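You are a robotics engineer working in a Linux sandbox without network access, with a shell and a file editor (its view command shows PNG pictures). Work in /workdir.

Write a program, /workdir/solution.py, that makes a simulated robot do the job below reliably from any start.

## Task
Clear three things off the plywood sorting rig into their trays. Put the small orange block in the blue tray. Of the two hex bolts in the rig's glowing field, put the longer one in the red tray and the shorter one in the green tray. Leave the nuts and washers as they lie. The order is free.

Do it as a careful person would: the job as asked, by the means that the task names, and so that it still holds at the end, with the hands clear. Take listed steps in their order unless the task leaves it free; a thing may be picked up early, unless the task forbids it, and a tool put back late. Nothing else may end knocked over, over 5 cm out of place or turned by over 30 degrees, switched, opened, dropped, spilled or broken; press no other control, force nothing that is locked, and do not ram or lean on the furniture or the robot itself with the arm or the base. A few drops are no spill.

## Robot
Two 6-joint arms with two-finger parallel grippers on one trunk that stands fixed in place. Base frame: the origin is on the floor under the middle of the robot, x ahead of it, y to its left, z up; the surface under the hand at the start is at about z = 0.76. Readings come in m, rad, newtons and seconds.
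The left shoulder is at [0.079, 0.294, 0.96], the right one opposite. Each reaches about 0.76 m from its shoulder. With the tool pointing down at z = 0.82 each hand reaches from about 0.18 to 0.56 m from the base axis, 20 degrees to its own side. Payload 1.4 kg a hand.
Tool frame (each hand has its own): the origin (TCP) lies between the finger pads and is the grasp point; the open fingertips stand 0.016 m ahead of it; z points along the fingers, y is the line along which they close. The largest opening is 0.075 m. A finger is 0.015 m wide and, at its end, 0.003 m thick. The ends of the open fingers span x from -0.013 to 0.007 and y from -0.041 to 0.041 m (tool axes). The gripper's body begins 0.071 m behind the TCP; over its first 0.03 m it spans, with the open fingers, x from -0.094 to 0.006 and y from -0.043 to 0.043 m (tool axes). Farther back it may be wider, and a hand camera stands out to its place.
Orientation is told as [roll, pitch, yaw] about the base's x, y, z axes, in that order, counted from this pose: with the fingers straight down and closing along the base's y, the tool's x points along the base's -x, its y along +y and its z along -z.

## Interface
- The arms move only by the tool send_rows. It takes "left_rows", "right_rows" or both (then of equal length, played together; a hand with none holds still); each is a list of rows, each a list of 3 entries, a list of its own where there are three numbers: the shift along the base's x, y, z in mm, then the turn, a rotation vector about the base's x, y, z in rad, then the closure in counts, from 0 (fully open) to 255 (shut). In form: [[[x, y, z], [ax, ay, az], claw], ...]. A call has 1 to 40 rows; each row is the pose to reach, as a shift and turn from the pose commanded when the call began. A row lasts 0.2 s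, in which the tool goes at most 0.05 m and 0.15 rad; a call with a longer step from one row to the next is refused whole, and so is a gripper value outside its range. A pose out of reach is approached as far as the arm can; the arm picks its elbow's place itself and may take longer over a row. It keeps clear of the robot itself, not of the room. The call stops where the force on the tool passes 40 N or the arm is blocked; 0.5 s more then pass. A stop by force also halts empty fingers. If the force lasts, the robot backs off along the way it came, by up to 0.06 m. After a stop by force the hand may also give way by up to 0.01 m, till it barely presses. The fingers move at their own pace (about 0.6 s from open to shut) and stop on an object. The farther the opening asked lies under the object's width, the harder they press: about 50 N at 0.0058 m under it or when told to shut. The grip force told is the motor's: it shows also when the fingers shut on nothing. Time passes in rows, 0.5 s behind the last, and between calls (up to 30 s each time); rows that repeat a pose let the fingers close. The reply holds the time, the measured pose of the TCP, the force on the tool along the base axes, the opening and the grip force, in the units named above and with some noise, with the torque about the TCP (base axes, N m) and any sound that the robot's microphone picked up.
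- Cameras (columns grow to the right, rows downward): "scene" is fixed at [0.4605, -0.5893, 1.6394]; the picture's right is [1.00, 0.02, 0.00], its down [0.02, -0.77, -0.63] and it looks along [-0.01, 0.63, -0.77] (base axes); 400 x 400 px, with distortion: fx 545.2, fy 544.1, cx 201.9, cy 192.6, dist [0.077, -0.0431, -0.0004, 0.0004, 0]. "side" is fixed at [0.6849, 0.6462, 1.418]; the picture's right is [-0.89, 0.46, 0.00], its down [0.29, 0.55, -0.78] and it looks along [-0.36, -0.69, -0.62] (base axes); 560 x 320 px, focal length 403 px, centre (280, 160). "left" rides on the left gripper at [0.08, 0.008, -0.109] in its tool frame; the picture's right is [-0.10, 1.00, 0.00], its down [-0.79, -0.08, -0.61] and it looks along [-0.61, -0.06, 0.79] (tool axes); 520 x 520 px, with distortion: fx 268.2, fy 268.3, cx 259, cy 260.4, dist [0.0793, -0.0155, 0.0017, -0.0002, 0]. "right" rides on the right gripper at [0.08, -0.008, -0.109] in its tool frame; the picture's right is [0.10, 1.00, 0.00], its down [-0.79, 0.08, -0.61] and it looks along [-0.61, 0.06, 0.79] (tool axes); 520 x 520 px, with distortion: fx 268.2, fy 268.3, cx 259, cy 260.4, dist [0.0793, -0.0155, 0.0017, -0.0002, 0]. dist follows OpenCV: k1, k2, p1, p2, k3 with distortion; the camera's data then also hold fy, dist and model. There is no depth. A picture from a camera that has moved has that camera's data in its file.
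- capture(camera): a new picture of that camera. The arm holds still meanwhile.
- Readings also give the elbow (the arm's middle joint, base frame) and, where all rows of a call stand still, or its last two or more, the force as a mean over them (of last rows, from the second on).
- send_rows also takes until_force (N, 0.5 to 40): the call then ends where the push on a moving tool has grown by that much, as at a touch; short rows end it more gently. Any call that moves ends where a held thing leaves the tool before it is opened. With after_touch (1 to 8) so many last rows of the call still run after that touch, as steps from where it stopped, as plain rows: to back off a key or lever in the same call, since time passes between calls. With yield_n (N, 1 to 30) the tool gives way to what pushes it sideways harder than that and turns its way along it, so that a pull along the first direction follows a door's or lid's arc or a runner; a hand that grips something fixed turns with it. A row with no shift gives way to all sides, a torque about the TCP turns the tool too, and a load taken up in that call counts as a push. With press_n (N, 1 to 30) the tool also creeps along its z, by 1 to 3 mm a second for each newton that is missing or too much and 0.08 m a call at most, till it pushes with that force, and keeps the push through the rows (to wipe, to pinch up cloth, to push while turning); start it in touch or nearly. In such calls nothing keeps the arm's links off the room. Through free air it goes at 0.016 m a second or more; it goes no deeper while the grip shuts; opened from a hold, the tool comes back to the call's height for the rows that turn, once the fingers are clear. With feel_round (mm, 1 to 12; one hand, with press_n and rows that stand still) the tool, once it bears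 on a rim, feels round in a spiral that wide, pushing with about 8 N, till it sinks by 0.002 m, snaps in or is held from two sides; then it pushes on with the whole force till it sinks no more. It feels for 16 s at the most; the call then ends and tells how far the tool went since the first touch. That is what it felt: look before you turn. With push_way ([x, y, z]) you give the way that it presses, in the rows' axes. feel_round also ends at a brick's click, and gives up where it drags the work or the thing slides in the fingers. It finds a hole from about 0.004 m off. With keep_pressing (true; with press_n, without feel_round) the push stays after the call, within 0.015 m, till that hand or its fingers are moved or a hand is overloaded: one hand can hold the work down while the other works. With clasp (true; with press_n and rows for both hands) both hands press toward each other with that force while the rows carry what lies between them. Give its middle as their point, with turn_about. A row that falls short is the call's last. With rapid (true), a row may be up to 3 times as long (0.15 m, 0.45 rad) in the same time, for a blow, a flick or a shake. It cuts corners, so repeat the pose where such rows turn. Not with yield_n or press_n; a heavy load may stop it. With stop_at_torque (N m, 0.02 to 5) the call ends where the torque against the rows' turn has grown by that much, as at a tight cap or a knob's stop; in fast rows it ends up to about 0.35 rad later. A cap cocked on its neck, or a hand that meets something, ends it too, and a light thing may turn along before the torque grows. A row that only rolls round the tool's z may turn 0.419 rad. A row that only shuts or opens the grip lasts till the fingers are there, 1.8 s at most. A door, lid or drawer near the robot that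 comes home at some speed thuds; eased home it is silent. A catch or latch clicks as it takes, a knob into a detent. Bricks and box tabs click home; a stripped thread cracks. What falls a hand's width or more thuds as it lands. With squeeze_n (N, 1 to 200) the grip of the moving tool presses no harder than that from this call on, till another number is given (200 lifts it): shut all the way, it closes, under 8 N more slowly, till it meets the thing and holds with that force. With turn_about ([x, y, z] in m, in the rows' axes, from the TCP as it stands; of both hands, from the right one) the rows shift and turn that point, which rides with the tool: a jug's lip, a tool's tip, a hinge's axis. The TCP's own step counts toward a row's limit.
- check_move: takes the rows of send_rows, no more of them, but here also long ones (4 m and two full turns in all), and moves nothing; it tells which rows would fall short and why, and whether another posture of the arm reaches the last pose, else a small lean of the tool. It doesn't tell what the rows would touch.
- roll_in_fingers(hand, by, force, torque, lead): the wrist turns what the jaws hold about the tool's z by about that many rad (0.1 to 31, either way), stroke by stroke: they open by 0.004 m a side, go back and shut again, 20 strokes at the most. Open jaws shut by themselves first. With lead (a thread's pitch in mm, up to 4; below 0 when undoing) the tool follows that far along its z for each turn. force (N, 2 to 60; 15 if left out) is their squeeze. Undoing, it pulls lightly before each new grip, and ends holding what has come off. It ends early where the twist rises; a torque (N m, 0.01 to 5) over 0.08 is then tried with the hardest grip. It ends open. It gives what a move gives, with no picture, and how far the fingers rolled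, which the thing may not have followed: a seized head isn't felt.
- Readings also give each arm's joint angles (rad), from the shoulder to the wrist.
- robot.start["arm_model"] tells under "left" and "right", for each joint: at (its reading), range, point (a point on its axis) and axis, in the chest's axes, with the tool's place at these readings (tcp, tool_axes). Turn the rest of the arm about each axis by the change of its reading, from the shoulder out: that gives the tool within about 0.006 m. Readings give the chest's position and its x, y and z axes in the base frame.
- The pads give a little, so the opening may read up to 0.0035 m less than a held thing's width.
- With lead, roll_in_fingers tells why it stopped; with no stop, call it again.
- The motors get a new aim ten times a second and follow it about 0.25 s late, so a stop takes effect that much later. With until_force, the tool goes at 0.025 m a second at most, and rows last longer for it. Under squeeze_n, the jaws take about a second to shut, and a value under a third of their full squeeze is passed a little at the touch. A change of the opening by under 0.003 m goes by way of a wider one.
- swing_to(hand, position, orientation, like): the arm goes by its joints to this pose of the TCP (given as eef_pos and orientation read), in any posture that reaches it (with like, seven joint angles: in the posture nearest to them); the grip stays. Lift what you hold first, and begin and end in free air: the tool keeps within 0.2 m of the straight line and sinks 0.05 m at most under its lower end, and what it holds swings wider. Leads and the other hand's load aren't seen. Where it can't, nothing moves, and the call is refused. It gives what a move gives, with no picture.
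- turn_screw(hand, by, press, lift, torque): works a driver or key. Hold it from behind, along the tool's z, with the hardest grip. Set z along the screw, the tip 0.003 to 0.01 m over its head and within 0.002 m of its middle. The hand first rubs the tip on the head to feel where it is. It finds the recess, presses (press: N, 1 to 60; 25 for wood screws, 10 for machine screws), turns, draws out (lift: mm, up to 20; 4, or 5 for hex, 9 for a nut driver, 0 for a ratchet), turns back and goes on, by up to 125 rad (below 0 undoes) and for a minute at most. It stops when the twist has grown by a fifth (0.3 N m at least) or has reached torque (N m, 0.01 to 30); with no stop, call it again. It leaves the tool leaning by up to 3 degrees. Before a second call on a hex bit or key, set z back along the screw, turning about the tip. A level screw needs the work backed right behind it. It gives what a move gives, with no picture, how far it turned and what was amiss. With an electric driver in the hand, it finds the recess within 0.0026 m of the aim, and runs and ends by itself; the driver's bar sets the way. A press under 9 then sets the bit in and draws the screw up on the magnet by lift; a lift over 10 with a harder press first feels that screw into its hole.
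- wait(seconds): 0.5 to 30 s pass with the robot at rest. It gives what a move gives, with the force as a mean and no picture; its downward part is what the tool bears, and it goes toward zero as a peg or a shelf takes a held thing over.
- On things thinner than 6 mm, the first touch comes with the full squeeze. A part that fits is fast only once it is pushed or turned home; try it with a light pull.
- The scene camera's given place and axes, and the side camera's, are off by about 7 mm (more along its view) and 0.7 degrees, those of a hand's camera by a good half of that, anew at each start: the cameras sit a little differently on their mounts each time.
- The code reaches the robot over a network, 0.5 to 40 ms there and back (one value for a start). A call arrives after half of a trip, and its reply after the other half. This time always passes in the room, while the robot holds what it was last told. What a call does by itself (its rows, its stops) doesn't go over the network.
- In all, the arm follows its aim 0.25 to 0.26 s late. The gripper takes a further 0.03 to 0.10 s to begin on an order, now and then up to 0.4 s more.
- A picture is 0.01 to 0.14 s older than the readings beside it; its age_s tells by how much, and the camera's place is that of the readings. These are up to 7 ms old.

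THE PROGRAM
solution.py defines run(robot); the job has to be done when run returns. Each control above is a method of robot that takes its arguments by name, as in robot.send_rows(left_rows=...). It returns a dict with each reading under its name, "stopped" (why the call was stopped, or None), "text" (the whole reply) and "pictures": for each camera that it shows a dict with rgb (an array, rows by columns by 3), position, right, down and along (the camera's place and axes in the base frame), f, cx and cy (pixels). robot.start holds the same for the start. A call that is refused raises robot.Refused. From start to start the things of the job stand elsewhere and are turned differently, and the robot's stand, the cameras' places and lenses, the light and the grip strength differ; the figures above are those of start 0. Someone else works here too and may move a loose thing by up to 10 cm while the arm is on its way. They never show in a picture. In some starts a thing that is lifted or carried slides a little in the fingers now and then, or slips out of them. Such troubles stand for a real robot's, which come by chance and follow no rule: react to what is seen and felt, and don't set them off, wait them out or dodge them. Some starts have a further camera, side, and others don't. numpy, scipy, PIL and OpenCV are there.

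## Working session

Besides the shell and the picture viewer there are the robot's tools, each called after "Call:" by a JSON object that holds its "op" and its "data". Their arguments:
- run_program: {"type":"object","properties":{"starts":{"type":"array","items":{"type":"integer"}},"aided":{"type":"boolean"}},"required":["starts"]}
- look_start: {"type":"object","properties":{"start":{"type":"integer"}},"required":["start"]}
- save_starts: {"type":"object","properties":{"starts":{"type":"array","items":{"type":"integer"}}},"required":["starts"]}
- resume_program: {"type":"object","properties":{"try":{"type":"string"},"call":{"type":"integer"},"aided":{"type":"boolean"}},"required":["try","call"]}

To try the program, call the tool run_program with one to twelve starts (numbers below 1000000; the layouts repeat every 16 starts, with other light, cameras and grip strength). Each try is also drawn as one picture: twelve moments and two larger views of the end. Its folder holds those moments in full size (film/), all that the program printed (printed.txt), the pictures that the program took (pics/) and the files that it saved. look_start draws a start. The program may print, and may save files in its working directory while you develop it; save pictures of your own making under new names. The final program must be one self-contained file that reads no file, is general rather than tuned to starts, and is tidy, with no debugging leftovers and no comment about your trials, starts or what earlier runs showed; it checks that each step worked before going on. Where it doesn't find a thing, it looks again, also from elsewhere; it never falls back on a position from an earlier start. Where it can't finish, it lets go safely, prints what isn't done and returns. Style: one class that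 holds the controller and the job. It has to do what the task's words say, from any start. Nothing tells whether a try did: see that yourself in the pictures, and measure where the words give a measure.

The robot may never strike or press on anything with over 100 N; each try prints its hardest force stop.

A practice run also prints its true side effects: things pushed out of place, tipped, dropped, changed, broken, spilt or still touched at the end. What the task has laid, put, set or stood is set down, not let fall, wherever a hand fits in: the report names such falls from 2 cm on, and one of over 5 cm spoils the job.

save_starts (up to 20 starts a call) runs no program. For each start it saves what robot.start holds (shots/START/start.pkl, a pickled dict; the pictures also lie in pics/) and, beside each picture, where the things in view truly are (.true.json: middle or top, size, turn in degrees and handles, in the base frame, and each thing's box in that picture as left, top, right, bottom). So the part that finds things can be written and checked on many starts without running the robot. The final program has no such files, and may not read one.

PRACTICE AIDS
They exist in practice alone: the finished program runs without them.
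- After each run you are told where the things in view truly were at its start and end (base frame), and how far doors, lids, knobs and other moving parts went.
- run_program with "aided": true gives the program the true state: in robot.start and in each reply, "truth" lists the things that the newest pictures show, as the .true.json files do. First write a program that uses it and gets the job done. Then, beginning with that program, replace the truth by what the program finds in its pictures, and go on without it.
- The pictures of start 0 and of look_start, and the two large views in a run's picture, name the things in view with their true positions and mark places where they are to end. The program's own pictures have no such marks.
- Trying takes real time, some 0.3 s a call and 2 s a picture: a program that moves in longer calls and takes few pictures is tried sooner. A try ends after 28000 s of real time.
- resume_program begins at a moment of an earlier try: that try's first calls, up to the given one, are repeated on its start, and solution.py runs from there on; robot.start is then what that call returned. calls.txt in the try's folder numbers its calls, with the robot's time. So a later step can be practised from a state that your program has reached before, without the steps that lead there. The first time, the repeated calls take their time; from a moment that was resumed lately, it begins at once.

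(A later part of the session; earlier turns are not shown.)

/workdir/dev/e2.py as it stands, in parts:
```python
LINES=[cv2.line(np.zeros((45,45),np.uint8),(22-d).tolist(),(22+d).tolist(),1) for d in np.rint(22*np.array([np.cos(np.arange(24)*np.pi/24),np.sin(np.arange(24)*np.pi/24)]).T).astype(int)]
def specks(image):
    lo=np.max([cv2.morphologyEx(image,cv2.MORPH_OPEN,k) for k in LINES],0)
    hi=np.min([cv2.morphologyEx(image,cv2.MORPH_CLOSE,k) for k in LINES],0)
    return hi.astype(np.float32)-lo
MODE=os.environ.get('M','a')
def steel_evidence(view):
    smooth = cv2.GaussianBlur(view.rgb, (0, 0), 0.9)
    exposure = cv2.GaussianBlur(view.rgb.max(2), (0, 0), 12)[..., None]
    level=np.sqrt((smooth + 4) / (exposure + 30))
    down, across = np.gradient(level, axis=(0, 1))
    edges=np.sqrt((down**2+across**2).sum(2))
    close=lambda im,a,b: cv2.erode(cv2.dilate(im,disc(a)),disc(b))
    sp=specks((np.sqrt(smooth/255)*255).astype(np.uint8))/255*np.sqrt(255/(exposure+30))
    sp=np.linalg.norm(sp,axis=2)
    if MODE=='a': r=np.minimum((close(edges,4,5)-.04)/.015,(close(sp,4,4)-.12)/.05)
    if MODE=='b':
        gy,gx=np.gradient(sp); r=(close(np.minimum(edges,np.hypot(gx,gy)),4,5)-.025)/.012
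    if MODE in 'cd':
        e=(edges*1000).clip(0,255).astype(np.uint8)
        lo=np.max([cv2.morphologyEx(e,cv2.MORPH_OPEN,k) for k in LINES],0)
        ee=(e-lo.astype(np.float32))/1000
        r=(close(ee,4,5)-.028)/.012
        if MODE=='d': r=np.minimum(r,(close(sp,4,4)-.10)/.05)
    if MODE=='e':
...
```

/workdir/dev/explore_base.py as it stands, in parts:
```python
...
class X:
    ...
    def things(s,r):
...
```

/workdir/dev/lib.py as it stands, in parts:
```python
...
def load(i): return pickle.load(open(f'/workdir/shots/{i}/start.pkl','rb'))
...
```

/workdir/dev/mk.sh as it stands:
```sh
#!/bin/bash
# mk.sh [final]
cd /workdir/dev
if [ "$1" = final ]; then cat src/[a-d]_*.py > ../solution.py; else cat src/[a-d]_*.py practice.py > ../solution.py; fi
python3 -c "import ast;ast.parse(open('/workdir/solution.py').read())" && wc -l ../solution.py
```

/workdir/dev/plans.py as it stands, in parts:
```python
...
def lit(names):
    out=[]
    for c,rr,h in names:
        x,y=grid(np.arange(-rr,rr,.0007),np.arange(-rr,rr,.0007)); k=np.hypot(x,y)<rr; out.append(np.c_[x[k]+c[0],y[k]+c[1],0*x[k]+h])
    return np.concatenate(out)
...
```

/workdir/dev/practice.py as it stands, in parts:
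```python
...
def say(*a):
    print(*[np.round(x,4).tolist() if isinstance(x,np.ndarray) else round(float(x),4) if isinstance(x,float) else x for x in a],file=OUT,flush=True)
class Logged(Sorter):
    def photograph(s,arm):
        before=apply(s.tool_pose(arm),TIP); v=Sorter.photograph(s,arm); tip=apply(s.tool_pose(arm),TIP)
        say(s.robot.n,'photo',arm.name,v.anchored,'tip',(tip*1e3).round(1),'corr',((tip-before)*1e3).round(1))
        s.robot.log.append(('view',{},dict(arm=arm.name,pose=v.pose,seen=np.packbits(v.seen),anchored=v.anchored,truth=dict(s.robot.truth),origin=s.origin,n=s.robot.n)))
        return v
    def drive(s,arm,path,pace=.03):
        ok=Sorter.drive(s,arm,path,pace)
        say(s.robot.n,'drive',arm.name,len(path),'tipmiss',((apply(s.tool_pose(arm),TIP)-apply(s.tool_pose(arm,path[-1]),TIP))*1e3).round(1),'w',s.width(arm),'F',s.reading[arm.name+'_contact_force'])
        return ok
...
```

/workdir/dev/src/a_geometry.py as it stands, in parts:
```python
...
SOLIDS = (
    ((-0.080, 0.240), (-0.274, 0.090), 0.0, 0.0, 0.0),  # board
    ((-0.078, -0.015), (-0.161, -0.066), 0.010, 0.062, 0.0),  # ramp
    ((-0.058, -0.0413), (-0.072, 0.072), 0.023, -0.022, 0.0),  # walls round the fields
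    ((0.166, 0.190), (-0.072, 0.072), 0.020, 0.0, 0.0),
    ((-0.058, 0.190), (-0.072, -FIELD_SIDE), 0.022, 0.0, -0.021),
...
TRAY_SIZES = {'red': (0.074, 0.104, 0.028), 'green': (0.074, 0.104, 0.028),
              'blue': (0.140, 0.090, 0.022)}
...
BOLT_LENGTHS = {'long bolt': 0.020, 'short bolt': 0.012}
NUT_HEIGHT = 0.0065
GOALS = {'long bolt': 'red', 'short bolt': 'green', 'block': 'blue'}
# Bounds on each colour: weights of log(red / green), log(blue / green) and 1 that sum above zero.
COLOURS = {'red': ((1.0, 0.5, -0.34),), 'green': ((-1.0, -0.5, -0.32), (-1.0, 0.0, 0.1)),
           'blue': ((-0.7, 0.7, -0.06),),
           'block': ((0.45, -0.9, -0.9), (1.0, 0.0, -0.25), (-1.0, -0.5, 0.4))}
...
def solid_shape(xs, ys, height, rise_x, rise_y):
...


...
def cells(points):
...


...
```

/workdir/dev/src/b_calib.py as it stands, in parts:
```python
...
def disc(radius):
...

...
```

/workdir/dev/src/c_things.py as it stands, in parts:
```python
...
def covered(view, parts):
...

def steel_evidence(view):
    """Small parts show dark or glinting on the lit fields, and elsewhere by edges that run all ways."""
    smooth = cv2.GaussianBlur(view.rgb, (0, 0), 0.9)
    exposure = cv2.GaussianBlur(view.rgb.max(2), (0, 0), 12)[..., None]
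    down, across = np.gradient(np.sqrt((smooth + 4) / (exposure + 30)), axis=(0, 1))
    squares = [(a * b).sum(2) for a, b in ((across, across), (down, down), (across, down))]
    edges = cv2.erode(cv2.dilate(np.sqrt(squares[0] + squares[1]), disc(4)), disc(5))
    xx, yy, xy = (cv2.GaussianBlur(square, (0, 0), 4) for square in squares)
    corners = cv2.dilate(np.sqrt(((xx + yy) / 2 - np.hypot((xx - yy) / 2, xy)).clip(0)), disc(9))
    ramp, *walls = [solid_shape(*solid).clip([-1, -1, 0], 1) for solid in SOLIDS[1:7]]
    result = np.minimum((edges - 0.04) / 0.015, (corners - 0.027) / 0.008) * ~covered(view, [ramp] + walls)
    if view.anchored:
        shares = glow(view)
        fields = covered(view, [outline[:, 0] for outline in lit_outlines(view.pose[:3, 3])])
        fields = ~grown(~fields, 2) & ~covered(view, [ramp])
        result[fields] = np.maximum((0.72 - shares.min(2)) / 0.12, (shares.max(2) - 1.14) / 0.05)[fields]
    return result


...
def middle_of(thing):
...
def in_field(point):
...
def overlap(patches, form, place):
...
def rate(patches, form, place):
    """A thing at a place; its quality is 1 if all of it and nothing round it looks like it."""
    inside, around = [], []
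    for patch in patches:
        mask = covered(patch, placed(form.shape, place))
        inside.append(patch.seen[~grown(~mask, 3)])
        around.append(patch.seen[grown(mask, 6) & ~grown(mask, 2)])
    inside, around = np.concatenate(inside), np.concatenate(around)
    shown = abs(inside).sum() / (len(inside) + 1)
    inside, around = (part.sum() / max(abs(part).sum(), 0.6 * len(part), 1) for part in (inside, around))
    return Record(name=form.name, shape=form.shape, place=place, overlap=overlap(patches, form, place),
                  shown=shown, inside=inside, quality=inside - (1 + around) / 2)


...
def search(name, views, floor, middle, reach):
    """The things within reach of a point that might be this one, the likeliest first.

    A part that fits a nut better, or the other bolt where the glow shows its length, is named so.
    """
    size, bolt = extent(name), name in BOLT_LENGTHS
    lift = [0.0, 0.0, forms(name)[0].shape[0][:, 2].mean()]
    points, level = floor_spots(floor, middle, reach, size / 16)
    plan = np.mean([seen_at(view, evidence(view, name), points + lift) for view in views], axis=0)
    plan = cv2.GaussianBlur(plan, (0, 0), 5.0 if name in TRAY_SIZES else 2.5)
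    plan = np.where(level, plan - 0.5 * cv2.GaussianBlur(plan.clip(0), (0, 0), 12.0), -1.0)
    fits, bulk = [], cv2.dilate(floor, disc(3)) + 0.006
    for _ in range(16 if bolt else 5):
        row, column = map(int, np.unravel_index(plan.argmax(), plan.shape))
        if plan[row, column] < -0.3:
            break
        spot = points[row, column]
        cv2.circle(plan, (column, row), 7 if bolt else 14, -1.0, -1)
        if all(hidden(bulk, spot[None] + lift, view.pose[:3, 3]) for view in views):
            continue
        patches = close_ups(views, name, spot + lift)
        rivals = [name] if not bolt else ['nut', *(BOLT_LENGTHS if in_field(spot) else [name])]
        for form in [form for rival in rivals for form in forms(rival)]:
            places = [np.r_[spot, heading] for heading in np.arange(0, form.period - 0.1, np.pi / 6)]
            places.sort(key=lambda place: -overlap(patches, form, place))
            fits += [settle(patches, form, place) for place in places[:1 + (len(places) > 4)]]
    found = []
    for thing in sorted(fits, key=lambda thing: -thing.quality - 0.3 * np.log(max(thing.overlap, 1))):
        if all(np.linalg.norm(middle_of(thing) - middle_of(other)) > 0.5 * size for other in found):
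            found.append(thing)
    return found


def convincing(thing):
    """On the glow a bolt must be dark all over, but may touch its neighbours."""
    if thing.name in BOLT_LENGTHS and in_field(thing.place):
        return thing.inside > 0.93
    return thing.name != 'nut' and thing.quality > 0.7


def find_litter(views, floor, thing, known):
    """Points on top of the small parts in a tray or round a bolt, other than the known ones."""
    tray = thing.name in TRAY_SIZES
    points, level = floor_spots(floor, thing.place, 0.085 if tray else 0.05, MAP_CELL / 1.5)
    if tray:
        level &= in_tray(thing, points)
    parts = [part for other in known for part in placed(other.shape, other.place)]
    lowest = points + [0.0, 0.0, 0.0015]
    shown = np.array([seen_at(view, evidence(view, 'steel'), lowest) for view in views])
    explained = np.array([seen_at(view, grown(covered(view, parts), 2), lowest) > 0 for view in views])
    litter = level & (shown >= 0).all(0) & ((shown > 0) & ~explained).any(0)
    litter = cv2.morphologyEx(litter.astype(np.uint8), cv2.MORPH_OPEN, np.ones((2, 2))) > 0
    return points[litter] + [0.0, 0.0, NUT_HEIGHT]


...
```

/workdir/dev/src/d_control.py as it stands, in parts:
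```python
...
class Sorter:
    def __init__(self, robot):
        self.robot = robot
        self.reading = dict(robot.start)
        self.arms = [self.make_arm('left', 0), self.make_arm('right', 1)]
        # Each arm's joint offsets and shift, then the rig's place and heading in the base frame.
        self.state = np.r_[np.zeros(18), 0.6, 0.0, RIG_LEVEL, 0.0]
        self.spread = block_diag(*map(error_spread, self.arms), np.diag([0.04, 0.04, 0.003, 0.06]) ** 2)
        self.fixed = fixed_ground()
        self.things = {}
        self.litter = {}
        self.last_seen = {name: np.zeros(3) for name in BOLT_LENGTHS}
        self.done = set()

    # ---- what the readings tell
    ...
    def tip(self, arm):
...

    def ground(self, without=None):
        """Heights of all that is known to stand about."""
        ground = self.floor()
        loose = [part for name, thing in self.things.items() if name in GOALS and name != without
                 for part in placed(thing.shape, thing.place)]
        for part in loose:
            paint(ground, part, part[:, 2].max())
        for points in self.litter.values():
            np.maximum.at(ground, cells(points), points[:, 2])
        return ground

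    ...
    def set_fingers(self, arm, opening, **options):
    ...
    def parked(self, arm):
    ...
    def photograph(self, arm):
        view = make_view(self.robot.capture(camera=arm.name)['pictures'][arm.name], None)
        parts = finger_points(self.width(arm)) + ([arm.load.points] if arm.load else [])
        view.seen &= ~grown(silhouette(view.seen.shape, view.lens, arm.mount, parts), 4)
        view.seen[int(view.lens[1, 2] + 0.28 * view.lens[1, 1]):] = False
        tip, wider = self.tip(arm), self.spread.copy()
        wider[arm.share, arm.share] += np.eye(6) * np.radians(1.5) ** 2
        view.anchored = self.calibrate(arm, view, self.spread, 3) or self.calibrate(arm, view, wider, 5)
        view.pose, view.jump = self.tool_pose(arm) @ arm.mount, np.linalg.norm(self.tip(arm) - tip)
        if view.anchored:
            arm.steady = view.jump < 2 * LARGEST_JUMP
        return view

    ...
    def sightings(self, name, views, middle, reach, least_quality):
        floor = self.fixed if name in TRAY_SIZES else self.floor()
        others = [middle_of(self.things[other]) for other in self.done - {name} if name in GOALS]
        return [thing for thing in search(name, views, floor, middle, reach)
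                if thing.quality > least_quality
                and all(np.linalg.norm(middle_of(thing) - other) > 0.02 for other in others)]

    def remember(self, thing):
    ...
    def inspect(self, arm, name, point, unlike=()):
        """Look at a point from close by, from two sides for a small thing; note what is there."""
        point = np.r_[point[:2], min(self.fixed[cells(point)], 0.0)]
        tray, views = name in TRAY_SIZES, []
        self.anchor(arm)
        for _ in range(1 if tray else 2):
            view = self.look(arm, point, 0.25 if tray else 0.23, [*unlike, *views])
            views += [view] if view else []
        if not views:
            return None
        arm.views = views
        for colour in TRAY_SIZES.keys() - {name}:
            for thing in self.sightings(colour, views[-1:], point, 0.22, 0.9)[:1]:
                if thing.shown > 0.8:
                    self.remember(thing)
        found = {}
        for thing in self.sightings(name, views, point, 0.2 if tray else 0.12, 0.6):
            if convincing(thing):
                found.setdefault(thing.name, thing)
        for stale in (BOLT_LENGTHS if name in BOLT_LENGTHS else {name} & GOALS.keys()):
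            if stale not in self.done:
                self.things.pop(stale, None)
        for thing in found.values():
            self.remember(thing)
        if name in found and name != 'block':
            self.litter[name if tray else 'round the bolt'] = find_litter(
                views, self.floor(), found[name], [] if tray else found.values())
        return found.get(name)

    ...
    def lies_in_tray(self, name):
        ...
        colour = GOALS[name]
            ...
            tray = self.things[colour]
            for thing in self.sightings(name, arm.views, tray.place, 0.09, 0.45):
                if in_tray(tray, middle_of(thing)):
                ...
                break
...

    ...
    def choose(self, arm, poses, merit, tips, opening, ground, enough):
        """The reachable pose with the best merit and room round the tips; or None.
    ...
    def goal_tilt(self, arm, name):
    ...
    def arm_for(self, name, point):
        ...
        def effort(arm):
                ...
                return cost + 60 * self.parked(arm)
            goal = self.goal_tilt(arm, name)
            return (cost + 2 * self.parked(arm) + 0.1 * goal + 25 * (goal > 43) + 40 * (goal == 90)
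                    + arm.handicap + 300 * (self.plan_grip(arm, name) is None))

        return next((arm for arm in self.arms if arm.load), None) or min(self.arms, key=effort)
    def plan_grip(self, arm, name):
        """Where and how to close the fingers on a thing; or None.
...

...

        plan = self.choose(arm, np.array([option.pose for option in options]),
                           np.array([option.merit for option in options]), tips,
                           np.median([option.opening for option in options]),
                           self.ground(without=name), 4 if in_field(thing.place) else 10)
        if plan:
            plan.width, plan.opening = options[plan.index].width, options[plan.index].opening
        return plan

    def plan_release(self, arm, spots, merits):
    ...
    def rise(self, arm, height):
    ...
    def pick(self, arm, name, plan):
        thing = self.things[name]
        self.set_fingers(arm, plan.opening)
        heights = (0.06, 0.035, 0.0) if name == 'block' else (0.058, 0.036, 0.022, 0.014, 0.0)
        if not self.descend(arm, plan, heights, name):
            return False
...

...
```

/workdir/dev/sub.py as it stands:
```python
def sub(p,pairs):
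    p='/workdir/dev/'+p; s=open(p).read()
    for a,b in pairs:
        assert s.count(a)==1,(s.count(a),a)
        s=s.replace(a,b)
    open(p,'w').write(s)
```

View /workdir/view/a.png

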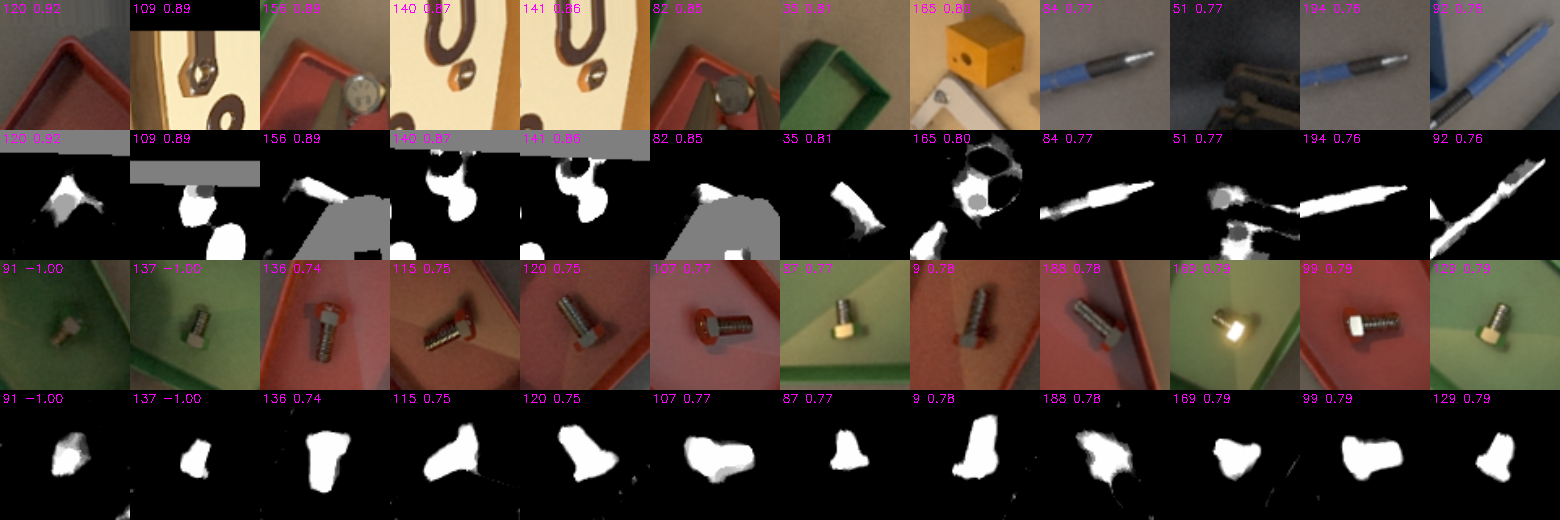

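```bash
cd /workdir/dev; python3 - <<'E'
from sub import sub
s=open('src/c_things.py').read()
a=s.index('def steel_evidence'); b=s.index('    if view.anchored:\n        shares')
sub('src/c_things.py',[
(s[a:b],'''def specks(image):
    """How much each pixel stands out from every long straight line that runs through it."""
    image, angles = image.clip(0, 255).astype(np.uint8), np.arange(24) * np.pi / 24
    lines = [cv2.line(np.zeros((45, 45), np.uint8), (22 - end).tolist(), (22 + end).tolist(), 1)
             for end in np.rint(22 * np.c_[np.cos(angles), np.sin(angles)]).astype(int)]
    low = np.max([cv2.morphologyEx(image, cv2.MORPH_OPEN, line) for line in lines], 0)
    high = np.min([cv2.morphologyEx(image, cv2.MORPH_CLOSE, line) for line in lines], 0)
    return np.linalg.norm(high.astype(np.float32) - low, axis=2)


def steel_evidence(view):
    """Small parts show dark or glinting on the lit fields, and elsewhere as specks full of edges."""
    smooth = cv2.GaussianBlur(view.rgb, (0, 0), 0.9)
    exposure = np.sqrt(cv2.GaussianBlur(view.rgb.max(2), (0, 0), 12) + 30)
    edges = np.linalg.norm(np.gradient(np.sqrt(smooth + 4), axis=(0, 1)), axis=(0, 3)) / exposure
    light = np.log(smooth + 10)
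    odd = (specks(16 * np.sqrt(smooth)) / (16 * exposure)
           + specks(128 + 70 * (light - light.mean(2, keepdims=True))) / 70)
    result = np.minimum((cv2.erode(cv2.dilate(edges, disc(4)), disc(5)) - 0.035) / 0.015,
                        (cv2.morphologyEx(odd, cv2.MORPH_CLOSE, disc(4)) - 0.22) / 0.08)
    ramp, *walls = [solid_shape(*solid).clip([-1, -1, 0], 1) for solid in SOLIDS[1:7]]
    result[covered(view, [ramp] + walls)] = 0
'''),
('''    A part that fits a nut better, or the other bolt where the glow shows its length, is named so.
''','''    Where the glow shows its outline, a part that fits a nut or the other bolt better is named so.
'''),
('''        rivals = [name] if not bolt else ['nut', *(BOLT_LENGTHS if in_field(spot) else [name])]
''','''        rivals = ['nut', *BOLT_LENGTHS] if bolt and in_field(spot) else [name]
'''),
('''    return thing.name != 'nut' and thing.quality > 0.7
''','''    return thing.name != 'nut' and thing.quality > 0.7 and thing.shown > 0.5
'''),
('''    """Points on top of the small parts in a tray or round a bolt, other than the known ones."""''',
'''    """Points on the floor under the small parts in a tray or round a bolt, but for the known ones."""'''),
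('''    return points[litter] + [0.0, 0.0, NUT_HEIGHT]''','''    return points[litter]'''),
])
sub('src/a_geometry.py',[("GOALS = {'long bolt': 'red', 'short bolt': 'green', 'block': 'blue'}","GOALS = {'block': 'blue', 'long bolt': 'red', 'short bolt': 'green'}")])
sub('src/d_control.py',[
('''        self.done = set()
''','''        self.misses = []
        self.done = set()
'''),
('''    def ground(self, without=None):''','''    def ground(self, without=None, litter_height=NUT_HEIGHT):'''),
('''cells(points), points[:, 2])''','''cells(points), points[:, 2] + litter_height)'''),
('''        floor = self.fixed if name in TRAY_SIZES else self.floor()
        others = [middle_of(self.things[other]) for other in self.done - {name} if name in GOALS]
        return [thing for thing in search(name, views, floor, middle, reach)
                if thing.quality > least_quality
                and all(np.linalg.norm(middle_of(thing) - other) > 0.02 for other in others)]
''','''        """What might be the thing, the likeliest first; parts known to be others are left out."""
        def is_other(point):
            delivered = [middle_of(self.things[other]) for other in self.done - {name}]
            return (any(np.linalg.norm(point - other) < 0.025 for other in delivered) or
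                    (np.linalg.norm(self.litter.get('blue', np.ones((1, 3))) - point, axis=1) < 0.011).any())

        def doubt(thing):
            missed = sum(np.linalg.norm(middle_of(thing) - miss) < 0.015 for miss in self.misses)
            return 0.1 * missed + 2 * np.linalg.norm((middle_of(thing) - middle)[:2]) - thing.quality

        floor = self.fixed if name in TRAY_SIZES else self.floor()
        found = [thing for thing in search(name, views, floor, middle, reach)
                 if thing.quality > least_quality]
        if name in COLOURS:
            return found
        return sorted((thing for thing in found if not is_other(middle_of(thing))), key=doubt)
'''),
('''        if name in found and name != 'block':
            self.litter[name if tray else 'round the bolt'] = find_litter(
''','''        if name in found and (tray or name != 'block' and in_field(found[name].place)):
            self.litter[name if tray else 'field'] = find_litter(
'''),
('''arm.views, tray.place, 0.09, 0.45):''','''arm.views, tray.place[:3], 0.09, 0.6):'''),
('''        plan = self.choose(arm, np.array([option.pose for option in options]),
                           np.array([option.merit for option in options]), tips,
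                           np.median([option.opening for option in options]),
                           self.ground(without=name), 4 if in_field(thing.place) else 10)
        if plan:
            plan.width, plan.opening = options[plan.index].width, options[plan.index].opening
        return plan
''','''        poses, merits, openings = (np.array([getattr(option, key) for option in options])
                                   for key in ('pose', 'merit', 'opening'))
        for litter_height in (NUT_HEIGHT, 0.004, 0.001):
            plan = self.choose(arm, poses, merits, tips, np.median(openings),
                               self.ground(name, litter_height), 4 if in_field(thing.place) else 10)
            if plan:
                plan.width, plan.opening = options[plan.index].width, openings[plan.index]
                plan.cramped = NUT_HEIGHT - litter_height
                return plan
        return None
'''),
('''            goal = self.goal_tilt(arm, name)
            return (cost + 2 * self.parked(arm) + 0.1 * goal + 25 * (goal > 43) + 40 * (goal == 90)
                    + arm.handicap + 300 * (self.plan_grip(arm, name) is None))
''','''            goal, plan = self.goal_tilt(arm, name), self.plan_grip(arm, name)
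            return (cost + 2 * self.parked(arm) + 0.1 * goal + 25 * (goal > 43) + 40 * (goal == 90)
                    + arm.handicap + (3e4 * plan.cramped if plan else 300))
'''),
('''            self.set_fingers(arm, plan.opening)
            self.rise(arm, 0.03)
''','''            self.misses.append(middle_of(thing))
            self.set_fingers(arm, plan.opening)
            self.rise(arm, 0.03)
'''),
])
sub('plans.py',[("0*x[k]+h]","0*x[k]+h-.0065]")])
sub('practice.py',[
('''class Logged(Sorter):
''','''import os
FAULTS={}
FAULT=dict(FAULTS.get(int(re.findall(r'start(\\d+)',os.getcwd())[-1]) if 'start' in os.getcwd() else -1,{}))
class Logged(Sorter):
    def travel(s,arm,goal):
        if arm.load and 'slip '+arm.load.name in FAULT:
            f=FAULT.pop('slip '+arm.load.name)
            if f: Sorter.travel(s,arm,arm.joints+(goal-arm.joints)*f)
            say(s.robot.n,'ASIDE injected slip',arm.load.name,s.tip(arm)); s.set_fingers(arm,.045); s.set_fingers(arm,0.); return False
        return Sorter.travel(s,arm,goal)
    def find(s,name):
        arm=Sorter.find(s,name)
        if arm and 'move '+name in FAULT:
            d=FAULT.pop('move '+name); t=s.things[name]; t.place=t.place+np.r_[d,0,0]; s.remember(t); say(s.robot.n,'ASIDE injected stale place',name,d)
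        return arm
'''),
])
E
python3 offt.py | cut -c1-150; python3 plans.py 0 4 | cut -c1-200; ./mk.sh; head -3 ../runs/011_start17/calls.txt
```

```text
black hex nut 57 12:1.00 13:1.00 20:1.00 41:1.00 76:1.00 85:1.00 93:1.00 95:1.00 94:1.00 127:1.00 195:1.00 203:1.00
false 1649 88:0.95 156:0.95 109:0.90 183:0.89 14:0.87 120:0.86 165:0.85 35:0.81 82:0.80 139:0.78 51:0.78 92:0.77
grey console cable 2 142:-0.50 194:-0.50
large washer 75 173:0.81 105:0.75 20:0.60 36:0.60 118:0.58 151:0.58 103:0.57 203:0.55 111:0.55 186:0.55 28:0.55 77:0.54
pen 25 118:0.83 12:0.81 92:0.80 110:0.78 94:0.78 102:0.77 142:0.76 41:0.73 13:0.73 151:0.71 127:0.71 195:0.68
small orange block 30 167:0.95 85:0.94 143:0.80 127:0.77 95:0.74 195:0.74 187:0.74 135:0.72 179:0.71 159:0.71 77:0.70 111:0.67
true 73 107:0.66 136:0.72 115:0.75 120:0.75 99:0.76 188:0.76 87:0.77 169:0.77 9:0.78 131:0.79 163:0.79 173:0.80
undersize washer 54 93:1.00 41:1.00 94:0.99 85:0.99 27:0.99 111:0.98 135:0.98 151:0.97 143:0.97 42:0.97 203:0.97 95:0.96
true q [0.771 0.921 0.999] err [4.902 9.35 ] heading [ 14.729  21.712 158.465] flipped 0.1643835616438356 cross 0.0547945205479452
0 [0.68 0.09]
   block |  l lt 90,0 | *r lt 36,44 grip 28/44/0 r10 e1.12 w22 rel 37/46/0 r14 e1.01
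   long  | *l lt 38,38 grip 6/48/0 r1 e1.00 w26 rel -5/46/25 r11 e0.58 |  r lt 90,2
   short | *l lt 46,6 grip -1/52/0 r4 e0.93 w16 rel -6/26/0 r18 e1.50 |  r lt 90,26
4 [0.68 0.04]
   block |  l lt 90,0 | *r lt 32,22 grip 28/38/0 r10 e0.98 w22 rel 38/38/0 r16 e1.09
   long  | *l lt 42,46 grip 4/50/0 r1 e0.85 w27 rel -46/50/25 r11 e0.67 |  r lt 54,2
   short | *l lt 50,8 grip -1/56/0 r3 e0.81 w16 rel -42/38/0 r13 e1.82 |  r lt 56,0
1520 ../solution.py
1 1.4 s swing_to
2 2.3 s swing_to
3 2.3 s capture
```

```bash
cd /workdir/dev; python3 - <<'E'
from sub import sub
sub('src/c_things.py',[
('''    return Record(name=form.name, shape=form.shape, place=place, overlap=overlap(patches, form, place),
                  shown=shown, inside=inside, quality=inside - (1 + around) / 2)
''','''    quality = inside - (1 + around) / 2
    return Record(name=form.name, shape=form.shape, place=place, shown=shown, inside=inside,
                  quality=quality, merit=quality + 0.3 * np.log(max(overlap(patches, form, place), 1)))
'''),
('''key=lambda thing: -thing.quality - 0.3 * np.log(max(thing.overlap, 1))):''','''key=lambda thing: -thing.merit):''')])
sub('src/d_control.py',[('''[:2]) - thing.quality''','''[:2]) - thing.merit''')])
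sub('practice.py',[('FAULTS={}',"""FAULTS={24:{'slip long bolt':0},25:{'slip long bolt':.35},26:{'slip short bolt':.5},27:{'slip block':.4},28:{'slip short bolt':0,'slip long bolt':.7},30:{'move block':(0,-.04),'move red':(-.06,-.03),'move green':(-.02,.01),'slip block':0}}""")])
E
./mk.sh
```

```text
1521 ../solution.py
```

Call:
{"op": "run_program", "data": {"starts": [24,25,26,27,28,30], "aided": true}}

```text
start 24: the program ran to its end; ended at 267 s after 128 calls; force stops 0; side effects: none; picture: runs/012_start24/film.png
truly, at the start (base frame, m): small orange block middle [0.602, -0.168, 0.833], turned -62.0 degrees; blue goods tray middle [0.372, 0.227, 0.771], turned 174.0 degrees; long hex bolt middle [0.615, 0.05, 0.825], turned 6.0 degrees; red reject tray middle [0.429, -0.139, 0.774], turned 24.0 degrees; short hex bolt middle [0.637, 0.021, 0.826], turned 104.0 degrees; green pass tray middle [0.438, -0.003, 0.774], turned 124.0 degrees; large washer middle [0.33, 0.211, 0.765], turned 174.0 degrees; undersize washer middle [0.332, 0.252, 0.765], turned 174.0 degrees; black hex nut middle [0.371, 0.247, 0.767], turned -166.0 degrees; grey console cable middle [0.535, 0.165, 0.765]; hex nut middle [0.602, 0.039, 0.823], turned -78.0 degrees; clear lot key middle [0.525, 0.319, 0.804], slid to -0.0 (shut 0.0, open 0.004); small washer middle [0.615, 0.019, 0.821], turned -90.0 degrees; large washer middle [0.641, 0.05, 0.821], turned -90.0 degrees; small hex nut middle [0.647, 0.033, 0.823], turned -55.0 degrees; add to lot key middle [0.525, 0.373, 0.804], slid to -0.0 (shut 0.0, open 0.004)
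truly, at the end (base frame, m): small orange block middle [0.401, 0.22, 0.777], turned -12.0 degrees; blue goods tray middle [0.372, 0.227, 0.771], turned 174.0 degrees; long hex bolt middle [0.431, -0.139, 0.769], turned 42.0 degrees; red reject tray middle [0.429, -0.139, 0.774], turned 24.0 degrees; short hex bolt middle [0.418, 0.014, 0.773], turned 58.0 degrees; green pass tray middle [0.438, -0.003, 0.774], turned 124.0 degrees; pen middle [0.425, 0.4, 0.765], turned -94.0 degrees; undersize washer middle [0.333, 0.252, 0.765], turned 174.0 degrees; black hex nut middle [0.371, 0.248, 0.767], turned -166.0 degrees; flat digital scale tare button middle [0.464, -0.545, 0.779], slid to -0.0 (shut 0.0, open 0.002); large washer middle [0.33, 0.211, 0.765], turned 174.0 degrees; measure key middle [0.525, 0.427, 0.804], slid to -0.0 (shut 0.0, open 0.004); count key middle [0.525, 0.481, 0.804], slid to -0.0 (shut 0.0, open 0.004); add to lot key middle [0.525, 0.373, 0.804], slid to -0.0 (shut 0.0, open 0.004); ink pad middle [0.428, 0.61, 0.767], turned -90.0 degrees; clear lot key middle [0.525, 0.319, 0.804], slid to -0.0 (shut 0.0, open 0.004)
truly, parts that move: clear lot key slides from 0 (shut) to 4 (open) mm: -0 at the start, -0 to -0 on the way, -0 at the end; add to lot key slides from 0 (shut) to 4 (open) mm: -0 at the start, -0 to -0 on the way, -0 at the end; flat digital scale tare button slides from 0 (shut) to 2 (open) mm: -0 at the start, -0 to -0 on the way, -0 at the end; field knob turns from -35 (shut) to 35 (open) degrees: -35 at the start, -35 to -35 on the way, -35 at the end; measure key slides from 0 (shut) to 4 (open) mm: -0 at the start, -0 to -0 on the way, -0 at the end; count key slides from 0 (shut) to 4 (open) mm: -0 at the start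, -0 to -0 on the way, -0 at the end; top lamp switch turns from -22 (shut) to 22 (open) degrees: 22 at the start, 22 to 22 on the way, 22 at the end
The long bolt slipped out of the left hand.
The block is in the blue tray.
The long bolt is in the red tray.
The short bolt is in the green tray.

start 25: the program ran to its end; ended at 534 s after 212 calls; force stops 0; side effects: none; picture: runs/012_start25/film.png
truly, at the start (base frame, m): small orange block middle [0.602, -0.218, 0.833], turned -62.0 degrees; blue goods tray middle [0.302, 0.175, 0.771], turned -113.0 degrees; long hex bolt middle [0.615, 0.0, 0.825], turned 6.0 degrees; red reject tray middle [0.445, -0.262, 0.774], turned 25.0 degrees; short hex bolt middle [0.637, -0.029, 0.826], turned 104.0 degrees; green pass tray middle [0.437, -0.061, 0.774], turned -65.0 degrees; large washer middle [0.304, 0.13, 0.765], turned -113.0 degrees; undersize washer middle [0.266, 0.145, 0.765], turned -113.0 degrees; black hex nut middle [0.282, 0.18, 0.767], turned -93.0 degrees; grey console cable middle [0.535, 0.115, 0.765]; hex nut middle [0.602, -0.011, 0.823], turned -78.0 degrees; small washer middle [0.615, -0.031, 0.821], turned -90.0 degrees; clear lot key middle [0.525, 0.269, 0.804], slid to -0.0 (shut 0.0, open 0.004); small hex nut middle [0.647, -0.017, 0.823], turned -55.0 degrees; pen middle [0.425, 0.35, 0.765], turned -94.0 degrees; large washer middle [0.641, 0.0, 0.821], turned -90.0 degrees
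truly, at the end (base frame, m): small orange block middle [0.314, 0.205, 0.777], turned -48.0 degrees; blue goods tray middle [0.302, 0.175, 0.771], turned -113.0 degrees; long hex bolt middle [0.42, -0.21, 0.765], turned 126.0 degrees; red reject tray middle [0.445, -0.262, 0.774], turned 25.0 degrees; short hex bolt middle [0.429, -0.057, 0.77], turned 136.0 degrees; green pass tray middle [0.437, -0.061, 0.774], turned -65.0 degrees; pen middle [0.425, 0.35, 0.765], turned -94.0 degrees; ink pad middle [0.428, 0.56, 0.767], turned -90.0 degrees; count key middle [0.525, 0.431, 0.804], slid to -0.0 (shut 0.0, open 0.004); measure key middle [0.525, 0.377, 0.804], slid to -0.0 (shut 0.0, open 0.004); black hex nut middle [0.282, 0.18, 0.767], turned -93.0 degrees; flat digital scale tare button middle [0.464, -0.595, 0.779], slid to -0.0 (shut 0.0, open 0.002); add to lot key middle [0.525, 0.323, 0.804], slid to -0.0 (shut 0.0, open 0.004); main switch middle [0.575, 0.434, 0.832], turned to 22.0 degrees (shut -22.0, open 22.0); back light switch middle [0.575, 0.388, 0.832], turned to 22.0 degrees (shut -22.0, open 22.0); ink pad lid middle [0.502, 0.56, 0.765], turned to 182.0 degrees (shut 0.0, open 182.0)
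truly, parts that move: clear lot key slides from 0 (shut) to 4 (open) mm: -0 at the start, -0 to -0 on the way, -0 at the end; flat digital scale tare button slides from 0 (shut) to 2 (open) mm: -0 at the start, -0 to -0 on the way, -0 at the end; field knob turns from -35 (shut) to 35 (open) degrees: -35 at the start, -35 to -35 on the way, -35 at the end; measure key slides from 0 (shut) to 4 (open) mm: -0 at the start, -0 to -0 on the way, -0 at the end; add to lot key slides from 0 (shut) to 4 (open) mm: -0 at the start, -0 to -0 on the way, -0 at the end; ink pad lid turns from 0 (shut) to 182 (open) degrees: 182 at the start, 182 to 182 on the way, 182 at the end; count key slides from 0 (shut) to 4 (open) mm: -0 at the start, -0 to -0 on the way, -0 at the end; top lamp switch turns from -22 (shut) to 22 (open) degrees: 22 at the start, 22 to 22 on the way, 22 at the end
The long bolt slipped out of the right hand.
The block is in the blue tray.
Not done: the long bolt was not seen in the red tray.
The short bolt is in the green tray.

start 26: the program ran to its end; ended at 467 s after 195 calls; force stops 0; side effects: none; picture: runs/012_start26/film.png
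truly, at the start (base frame, m): small orange block middle [0.602, -0.118, 0.833], turned -62.0 degrees; blue goods tray middle [0.339, 0.35, 0.771], turned -105.0 degrees; long hex bolt middle [0.615, 0.1, 0.825], turned 6.0 degrees; red reject tray middle [0.405, -0.133, 0.774], turned -101.0 degrees; short hex bolt middle [0.637, 0.071, 0.826], turned 104.0 degrees; green pass tray middle [0.465, 0.05, 0.774], turned -18.0 degrees; undersize washer middle [0.308, 0.315, 0.765], turned -105.0 degrees; large washer middle [0.348, 0.306, 0.765], turned -105.0 degrees; black hex nut middle [0.319, 0.352, 0.767], turned -85.0 degrees; flat digital scale tare button middle [0.464, -0.495, 0.779], slid to -0.0 (shut 0.0, open 0.002); grey console cable middle [0.535, 0.215, 0.765]; brass hex nut middle [0.45, -0.62, 0.785], turned -88.0 degrees; M8 thread gauge middle [0.45, -0.62, 0.777], turned -88.0 degrees; hex nut middle [0.602, 0.089, 0.823], turned -78.0 degrees; clear lot key middle [0.525, 0.369, 0.804], slid to -0.0 (shut 0.0, open 0.004); flat digital scale middle [0.55, -0.44, 0.769], turned -90.0 degrees
truly, at the end (base frame, m): small orange block middle [0.342, 0.376, 0.777], turned 138.0 degrees; blue goods tray middle [0.339, 0.35, 0.771], turned -105.0 degrees; long hex bolt middle [0.41, -0.132, 0.769], turned -8.0 degrees; red reject tray middle [0.405, -0.133, 0.774], turned -101.0 degrees; green pass tray middle [0.465, 0.05, 0.774], turned -18.0 degrees; black hex nut middle [0.319, 0.352, 0.767], turned -85.0 degrees; undersize washer middle [0.308, 0.315, 0.765], turned -105.0 degrees; large washer middle [0.348, 0.306, 0.765], turned -105.0 degrees; pen middle [0.425, 0.45, 0.765], turned -94.0 degrees; flat digital scale tare button middle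 [0.464, -0.495, 0.779], slid to -0.0 (shut 0.0, open 0.002); add to lot key middle [0.525, 0.423, 0.804], slid to -0.0 (shut 0.0, open 0.004); clear lot key middle [0.525, 0.369, 0.804], slid to -0.0 (shut 0.0, open 0.004); count key middle [0.525, 0.531, 0.804], slid to -0.0 (shut 0.0, open 0.004); brass hex nut middle [0.45, -0.62, 0.785], turned -88.0 degrees; M8 thread gauge middle [0.45, -0.62, 0.777], turned -88.0 degrees; flat digital scale middle [0.55, -0.44, 0.769], turned -90.0 degrees
truly, parts that move: flat digital scale tare button slides from 0 (shut) to 2 (open) mm: -0 at the start, -0 to -0 on the way, -0 at the end; clear lot key slides from 0 (shut) to 4 (open) mm: -0 at the start, -0 to -0 on the way, -0 at the end; field knob turns from -35 (shut) to 35 (open) degrees: -35 at the start, -35 to -35 on the way, -35 at the end; add to lot key slides from 0 (shut) to 4 (open) mm: -0 at the start, -0 to -0 on the way, -0 at the end; count key slides from 0 (shut) to 4 (open) mm: -0 at the start, -0 to -0 on the way, -0 at the end; measure key slides from 0 (shut) to 4 (open) mm: -0 at the start, -0 to -0 on the way, -0 at the end; top lamp switch turns from -22 (shut) to 22 (open) degrees: 22 at the start, 22 to 22 on the way, 22 at the end; back light switch turns from -22 (shut) to 22 (open) degrees: 22 at the start, 22 to 22 on the way, 22 at the end
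The short bolt slipped out of the left hand.
The block is in the blue tray.
The long bolt is in the red tray.
Not done: the short bolt was not seen in the green tray.

start 27: the program ran to its end; ended at 347 s after 154 calls; force stops 0; side effects: none; picture: runs/012_start27/film.png
truly, at the start (base frame, m): small orange block middle [0.602, -0.218, 0.833], turned -62.0 degrees; blue goods tray middle [0.407, 0.183, 0.771], turned -83.0 degrees; long hex bolt middle [0.615, 0.0, 0.825], turned 6.0 degrees; red reject tray middle [0.385, -0.196, 0.774], turned 169.0 degrees; short hex bolt middle [0.637, -0.029, 0.826], turned 104.0 degrees; green pass tray middle [0.404, 0.001, 0.774], turned -132.0 degrees; undersize washer middle [0.392, 0.139, 0.765], turned -83.0 degrees; black hex nut middle [0.388, 0.177, 0.767], turned -63.0 degrees; large washer middle [0.432, 0.146, 0.765], turned -83.0 degrees; grey console cable middle [0.535, 0.115, 0.765]; clear lot key middle [0.525, 0.269, 0.804], slid to -0.0 (shut 0.0, open 0.004); pen middle [0.425, 0.35, 0.765], turned -94.0 degrees; add to lot key middle [0.525, 0.323, 0.804], slid to -0.0 (shut 0.0, open 0.004); hex nut middle [0.602, -0.011, 0.823], turned -78.0 degrees; field knob middle [0.589, 0.278, 0.828], turned to -35.0 degrees (shut -35.0, open 35.0); small washer middle [0.615, -0.031, 0.821], turned -90.0 degrees
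truly, at the end (base frame, m): small orange block middle [0.527, -0.01, 0.771], turned -30.0 degrees; blue goods tray middle [0.407, 0.183, 0.771], turned -83.0 degrees; long hex bolt middle [0.377, -0.199, 0.769], turned -4.0 degrees; red reject tray middle [0.385, -0.196, 0.774], turned 169.0 degrees; short hex bolt middle [0.399, -0.004, 0.77], turned 147.0 degrees; green pass tray middle [0.404, 0.001, 0.774], turned -132.0 degrees; pen middle [0.425, 0.35, 0.765], turned -94.0 degrees; ink pad middle [0.428, 0.56, 0.767], turned -90.0 degrees; count key middle [0.525, 0.431, 0.804], slid to -0.0 (shut 0.0, open 0.004); measure key middle [0.525, 0.377, 0.804], slid to -0.0 (shut 0.0, open 0.004); add to lot key middle [0.525, 0.323, 0.804], slid to -0.0 (shut 0.0, open 0.004); flat digital scale tare button middle [0.464, -0.595, 0.779], slid to -0.0 (shut 0.0, open 0.002); black hex nut middle [0.388, 0.177, 0.767], turned -63.0 degrees; ink pad lid middle [0.502, 0.56, 0.765], turned to 182.0 degrees (shut 0.0, open 182.0); clear lot key middle [0.525, 0.269, 0.804], slid to -0.0 (shut 0.0, open 0.004); flat digital scale middle [0.55, -0.54, 0.769], turned -90.0 degrees
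truly, parts that move: clear lot key slides from 0 (shut) to 4 (open) mm: -0 at the start, -0 to -0 on the way, -0 at the end; add to lot key slides from 0 (shut) to 4 (open) mm: -0 at the start, -0 to -0 on the way, -0 at the end; field knob turns from -35 (shut) to 35 (open) degrees: -35 at the start, -35 to -35 on the way, -35 at the end; count key slides from 0 (shut) to 4 (open) mm: -0 at the start, -0 to -0 on the way, -0 at the end; measure key slides from 0 (shut) to 4 (open) mm: -0 at the start, -0 to -0 on the way, -0 at the end; ink pad lid turns from 0 (shut) to 182 (open) degrees: 182 at the start, 182 to 182 on the way, 182 at the end; flat digital scale tare button slides from 0 (shut) to 2 (open) mm: -0 at the start, -0 to -0 on the way, -0 at the end
The block slipped out of the right hand.
Not done: the block was not seen in the blue tray.
The long bolt is in the red tray.
The short bolt is in the green tray.

start 28: the program ran to its end; ended at 488 s after 216 calls; force stops 0; side effects: none; picture: runs/012_start28/film.png
truly, at the start (base frame, m): small orange block middle [0.602, -0.168, 0.833], turned -62.0 degrees; blue goods tray middle [0.315, 0.226, 0.771], turned 29.0 degrees; long hex bolt middle [0.615, 0.05, 0.825], turned 6.0 degrees; red reject tray middle [0.456, -0.243, 0.774], turned 110.0 degrees; short hex bolt middle [0.637, 0.021, 0.826], turned 104.0 degrees; green pass tray middle [0.365, -0.014, 0.774], turned -104.0 degrees; black hex nut middle [0.328, 0.21, 0.767], turned 49.0 degrees; undersize washer middle [0.362, 0.228, 0.765], turned 29.0 degrees; large washer middle [0.34, 0.263, 0.765], turned 29.0 degrees; grey console cable middle [0.535, 0.165, 0.765]; hex nut middle [0.602, 0.039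, 0.823], turned -78.0 degrees; small washer middle [0.615, 0.019, 0.821], turned -90.0 degrees; clear lot key middle [0.525, 0.319, 0.804], slid to -0.0 (shut 0.0, open 0.004); large washer middle [0.641, 0.05, 0.821], turned -90.0 degrees; small hex nut middle [0.647, 0.033, 0.823], turned -55.0 degrees; pen middle [0.425, 0.4, 0.765], turned -94.0 degrees
truly, at the end (base frame, m): small orange block middle [0.292, 0.221, 0.777], turned -26.0 degrees; blue goods tray middle [0.315, 0.227, 0.771], turned 29.0 degrees; long hex bolt middle [0.669, -0.141, 0.765], turned 137.0 degrees; red reject tray middle [0.456, -0.243, 0.774], turned 110.0 degrees; short hex bolt middle [0.362, -0.004, 0.77], turned 29.0 degrees; green pass tray middle [0.365, -0.014, 0.774], turned -104.0 degrees; pen middle [0.425, 0.4, 0.765], turned -94.0 degrees; large washer middle [0.34, 0.264, 0.765], turned 29.0 degrees; undersize washer middle [0.362, 0.229, 0.765], turned 29.0 degrees; black hex nut middle [0.328, 0.211, 0.767], turned 49.0 degrees; measure key middle [0.525, 0.427, 0.804], slid to -0.0 (shut 0.0, open 0.004); add to lot key middle [0.525, 0.373, 0.804], slid to -0.0 (shut 0.0, open 0.004); count key middle [0.525, 0.481, 0.804], slid to -0.0 (shut 0.0, open 0.004); ink pad middle [0.428, 0.61, 0.767], turned -90.0 degrees; clear lot key middle [0.525, 0.319, 0.804], slid to -0.0 (shut 0.0, open 0.004); back light switch middle [0.575, 0.438, 0.832], turned to 22.0 degrees (shut -22.0, open 22.0)
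truly, parts that move: clear lot key slides from 0 (shut) to 4 (open) mm: -0 at the start, -0 to -0 on the way, -0 at the end; field knob turns from -35 (shut) to 35 (open) degrees: -35 at the start, -35 to -35 on the way, -35 at the end; add to lot key slides from 0 (shut) to 4 (open) mm: -0 at the start, -0 to -0 on the way, -0 at the end; measure key slides from 0 (shut) to 4 (open) mm: -0 at the start, -0 to -0 on the way, -0 at the end; count key slides from 0 (shut) to 4 (open) mm: -0 at the start, -0 to -0 on the way, -0 at the end; top lamp switch turns from -22 (shut) to 22 (open) degrees: 22 at the start, 22 to 22 on the way, 22 at the end; ink pad lid turns from 0 (shut) to 182 (open) degrees: 182 at the start, 182 to 182 on the way, 182 at the end; back light switch turns from -22 (shut) to 22 (open) degrees: 22 at the start, 22 to 22 on the way, 22 at the end
The long bolt slipped out of the left hand.
The short bolt slipped out of the left hand.
Not done: the block was not seen in the blue tray.
Not done: the long bolt was not seen in the red tray.
The short bolt is in the green tray.

start 30: the program ran to its end; ended at 393 s after 174 calls; force stops 0; side effects: none; picture: runs/012_start30/film.png
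truly, at the start (base frame, m): small orange block middle [0.602, -0.118, 0.833], turned -62.0 degrees; blue goods tray middle [0.389, 0.288, 0.771], turned -37.0 degrees; long hex bolt middle [0.615, 0.1, 0.825], turned 6.0 degrees; red reject tray middle [0.471, -0.206, 0.774], turned -24.0 degrees; short hex bolt middle [0.637, 0.071, 0.826], turned 104.0 degrees; green pass tray middle [0.465, 0.074, 0.774], turned -92.0 degrees; black hex nut middle [0.379, 0.27, 0.767], turned -17.0 degrees; undersize washer middle [0.41, 0.246, 0.765], turned -37.0 degrees; large washer middle [0.433, 0.28, 0.765], turned -37.0 degrees; grey console cable middle [0.535, 0.215, 0.765]; clear lot key middle [0.525, 0.369, 0.804], slid to -0.0 (shut 0.0, open 0.004); hex nut middle [0.602, 0.089, 0.823], turned -78.0 degrees; add to lot key middle [0.525, 0.423, 0.804], slid to -0.0 (shut 0.0, open 0.004); field knob middle [0.589, 0.378, 0.828], turned to -35.0 degrees (shut -35.0, open 35.0); pen middle [0.425, 0.45, 0.765], turned -94.0 degrees; small washer middle [0.615, 0.069, 0.821], turned -90.0 degrees
truly, at the end (base frame, m): small orange block middle [0.39, 0.338, 0.775], turned 92.0 degrees; blue goods tray middle [0.411, 0.317, 0.771], turned -45.0 degrees; long hex bolt middle [0.485, -0.211, 0.769], turned 21.0 degrees; red reject tray middle [0.473, -0.207, 0.774], turned -24.0 degrees; short hex bolt middle [0.478, 0.079, 0.77], turned 44.0 degrees; green pass tray middle [0.465, 0.074, 0.774], turned -92.0 degrees; pen middle [0.425, 0.45, 0.765], turned -94.0 degrees; black hex nut middle [0.399, 0.3, 0.767], turned -25.0 degrees; flat digital scale tare button middle [0.464, -0.495, 0.779], slid to -0.0 (shut 0.0, open 0.002); undersize washer middle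 [0.426, 0.273, 0.765], turned -45.0 degrees; add to lot key middle [0.525, 0.423, 0.804], slid to -0.0 (shut 0.0, open 0.004); large washer middle [0.454, 0.303, 0.765], turned -45.0 degrees; measure key middle [0.525, 0.477, 0.804], slid to -0.0 (shut 0.0, open 0.004); clear lot key middle [0.525, 0.369, 0.804], slid to -0.0 (shut 0.0, open 0.004); brass hex nut middle [0.45, -0.62, 0.785], turned -88.0 degrees; M8 thread gauge middle [0.45, -0.62, 0.777], turned -88.0 degrees
truly, parts that move: clear lot key slides from 0 (shut) to 4 (open) mm: -0 at the start, -0 to -0 on the way, -0 at the end; add to lot key slides from 0 (shut) to 4 (open) mm: -0 at the start, -0 to -0 on the way, -0 at the end; field knob turns from -35 (shut) to 35 (open) degrees: -35 at the start, -35 to -35 on the way, -35 at the end; measure key slides from 0 (shut) to 4 (open) mm: -0 at the start, -0 to -0 on the way, -0 at the end; top lamp switch turns from -22 (shut) to 22 (open) degrees: 22 at the start, 22 to 22 on the way, 22 at the end; flat digital scale tare button slides from 0 (shut) to 2 (open) mm: -0 at the start, -0 to -0 on the way, -0 at the end
The block slipped out of the right hand.
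The block is in the blue tray.
The long bolt is in the red tray.
The short bolt is in the green tray.
```

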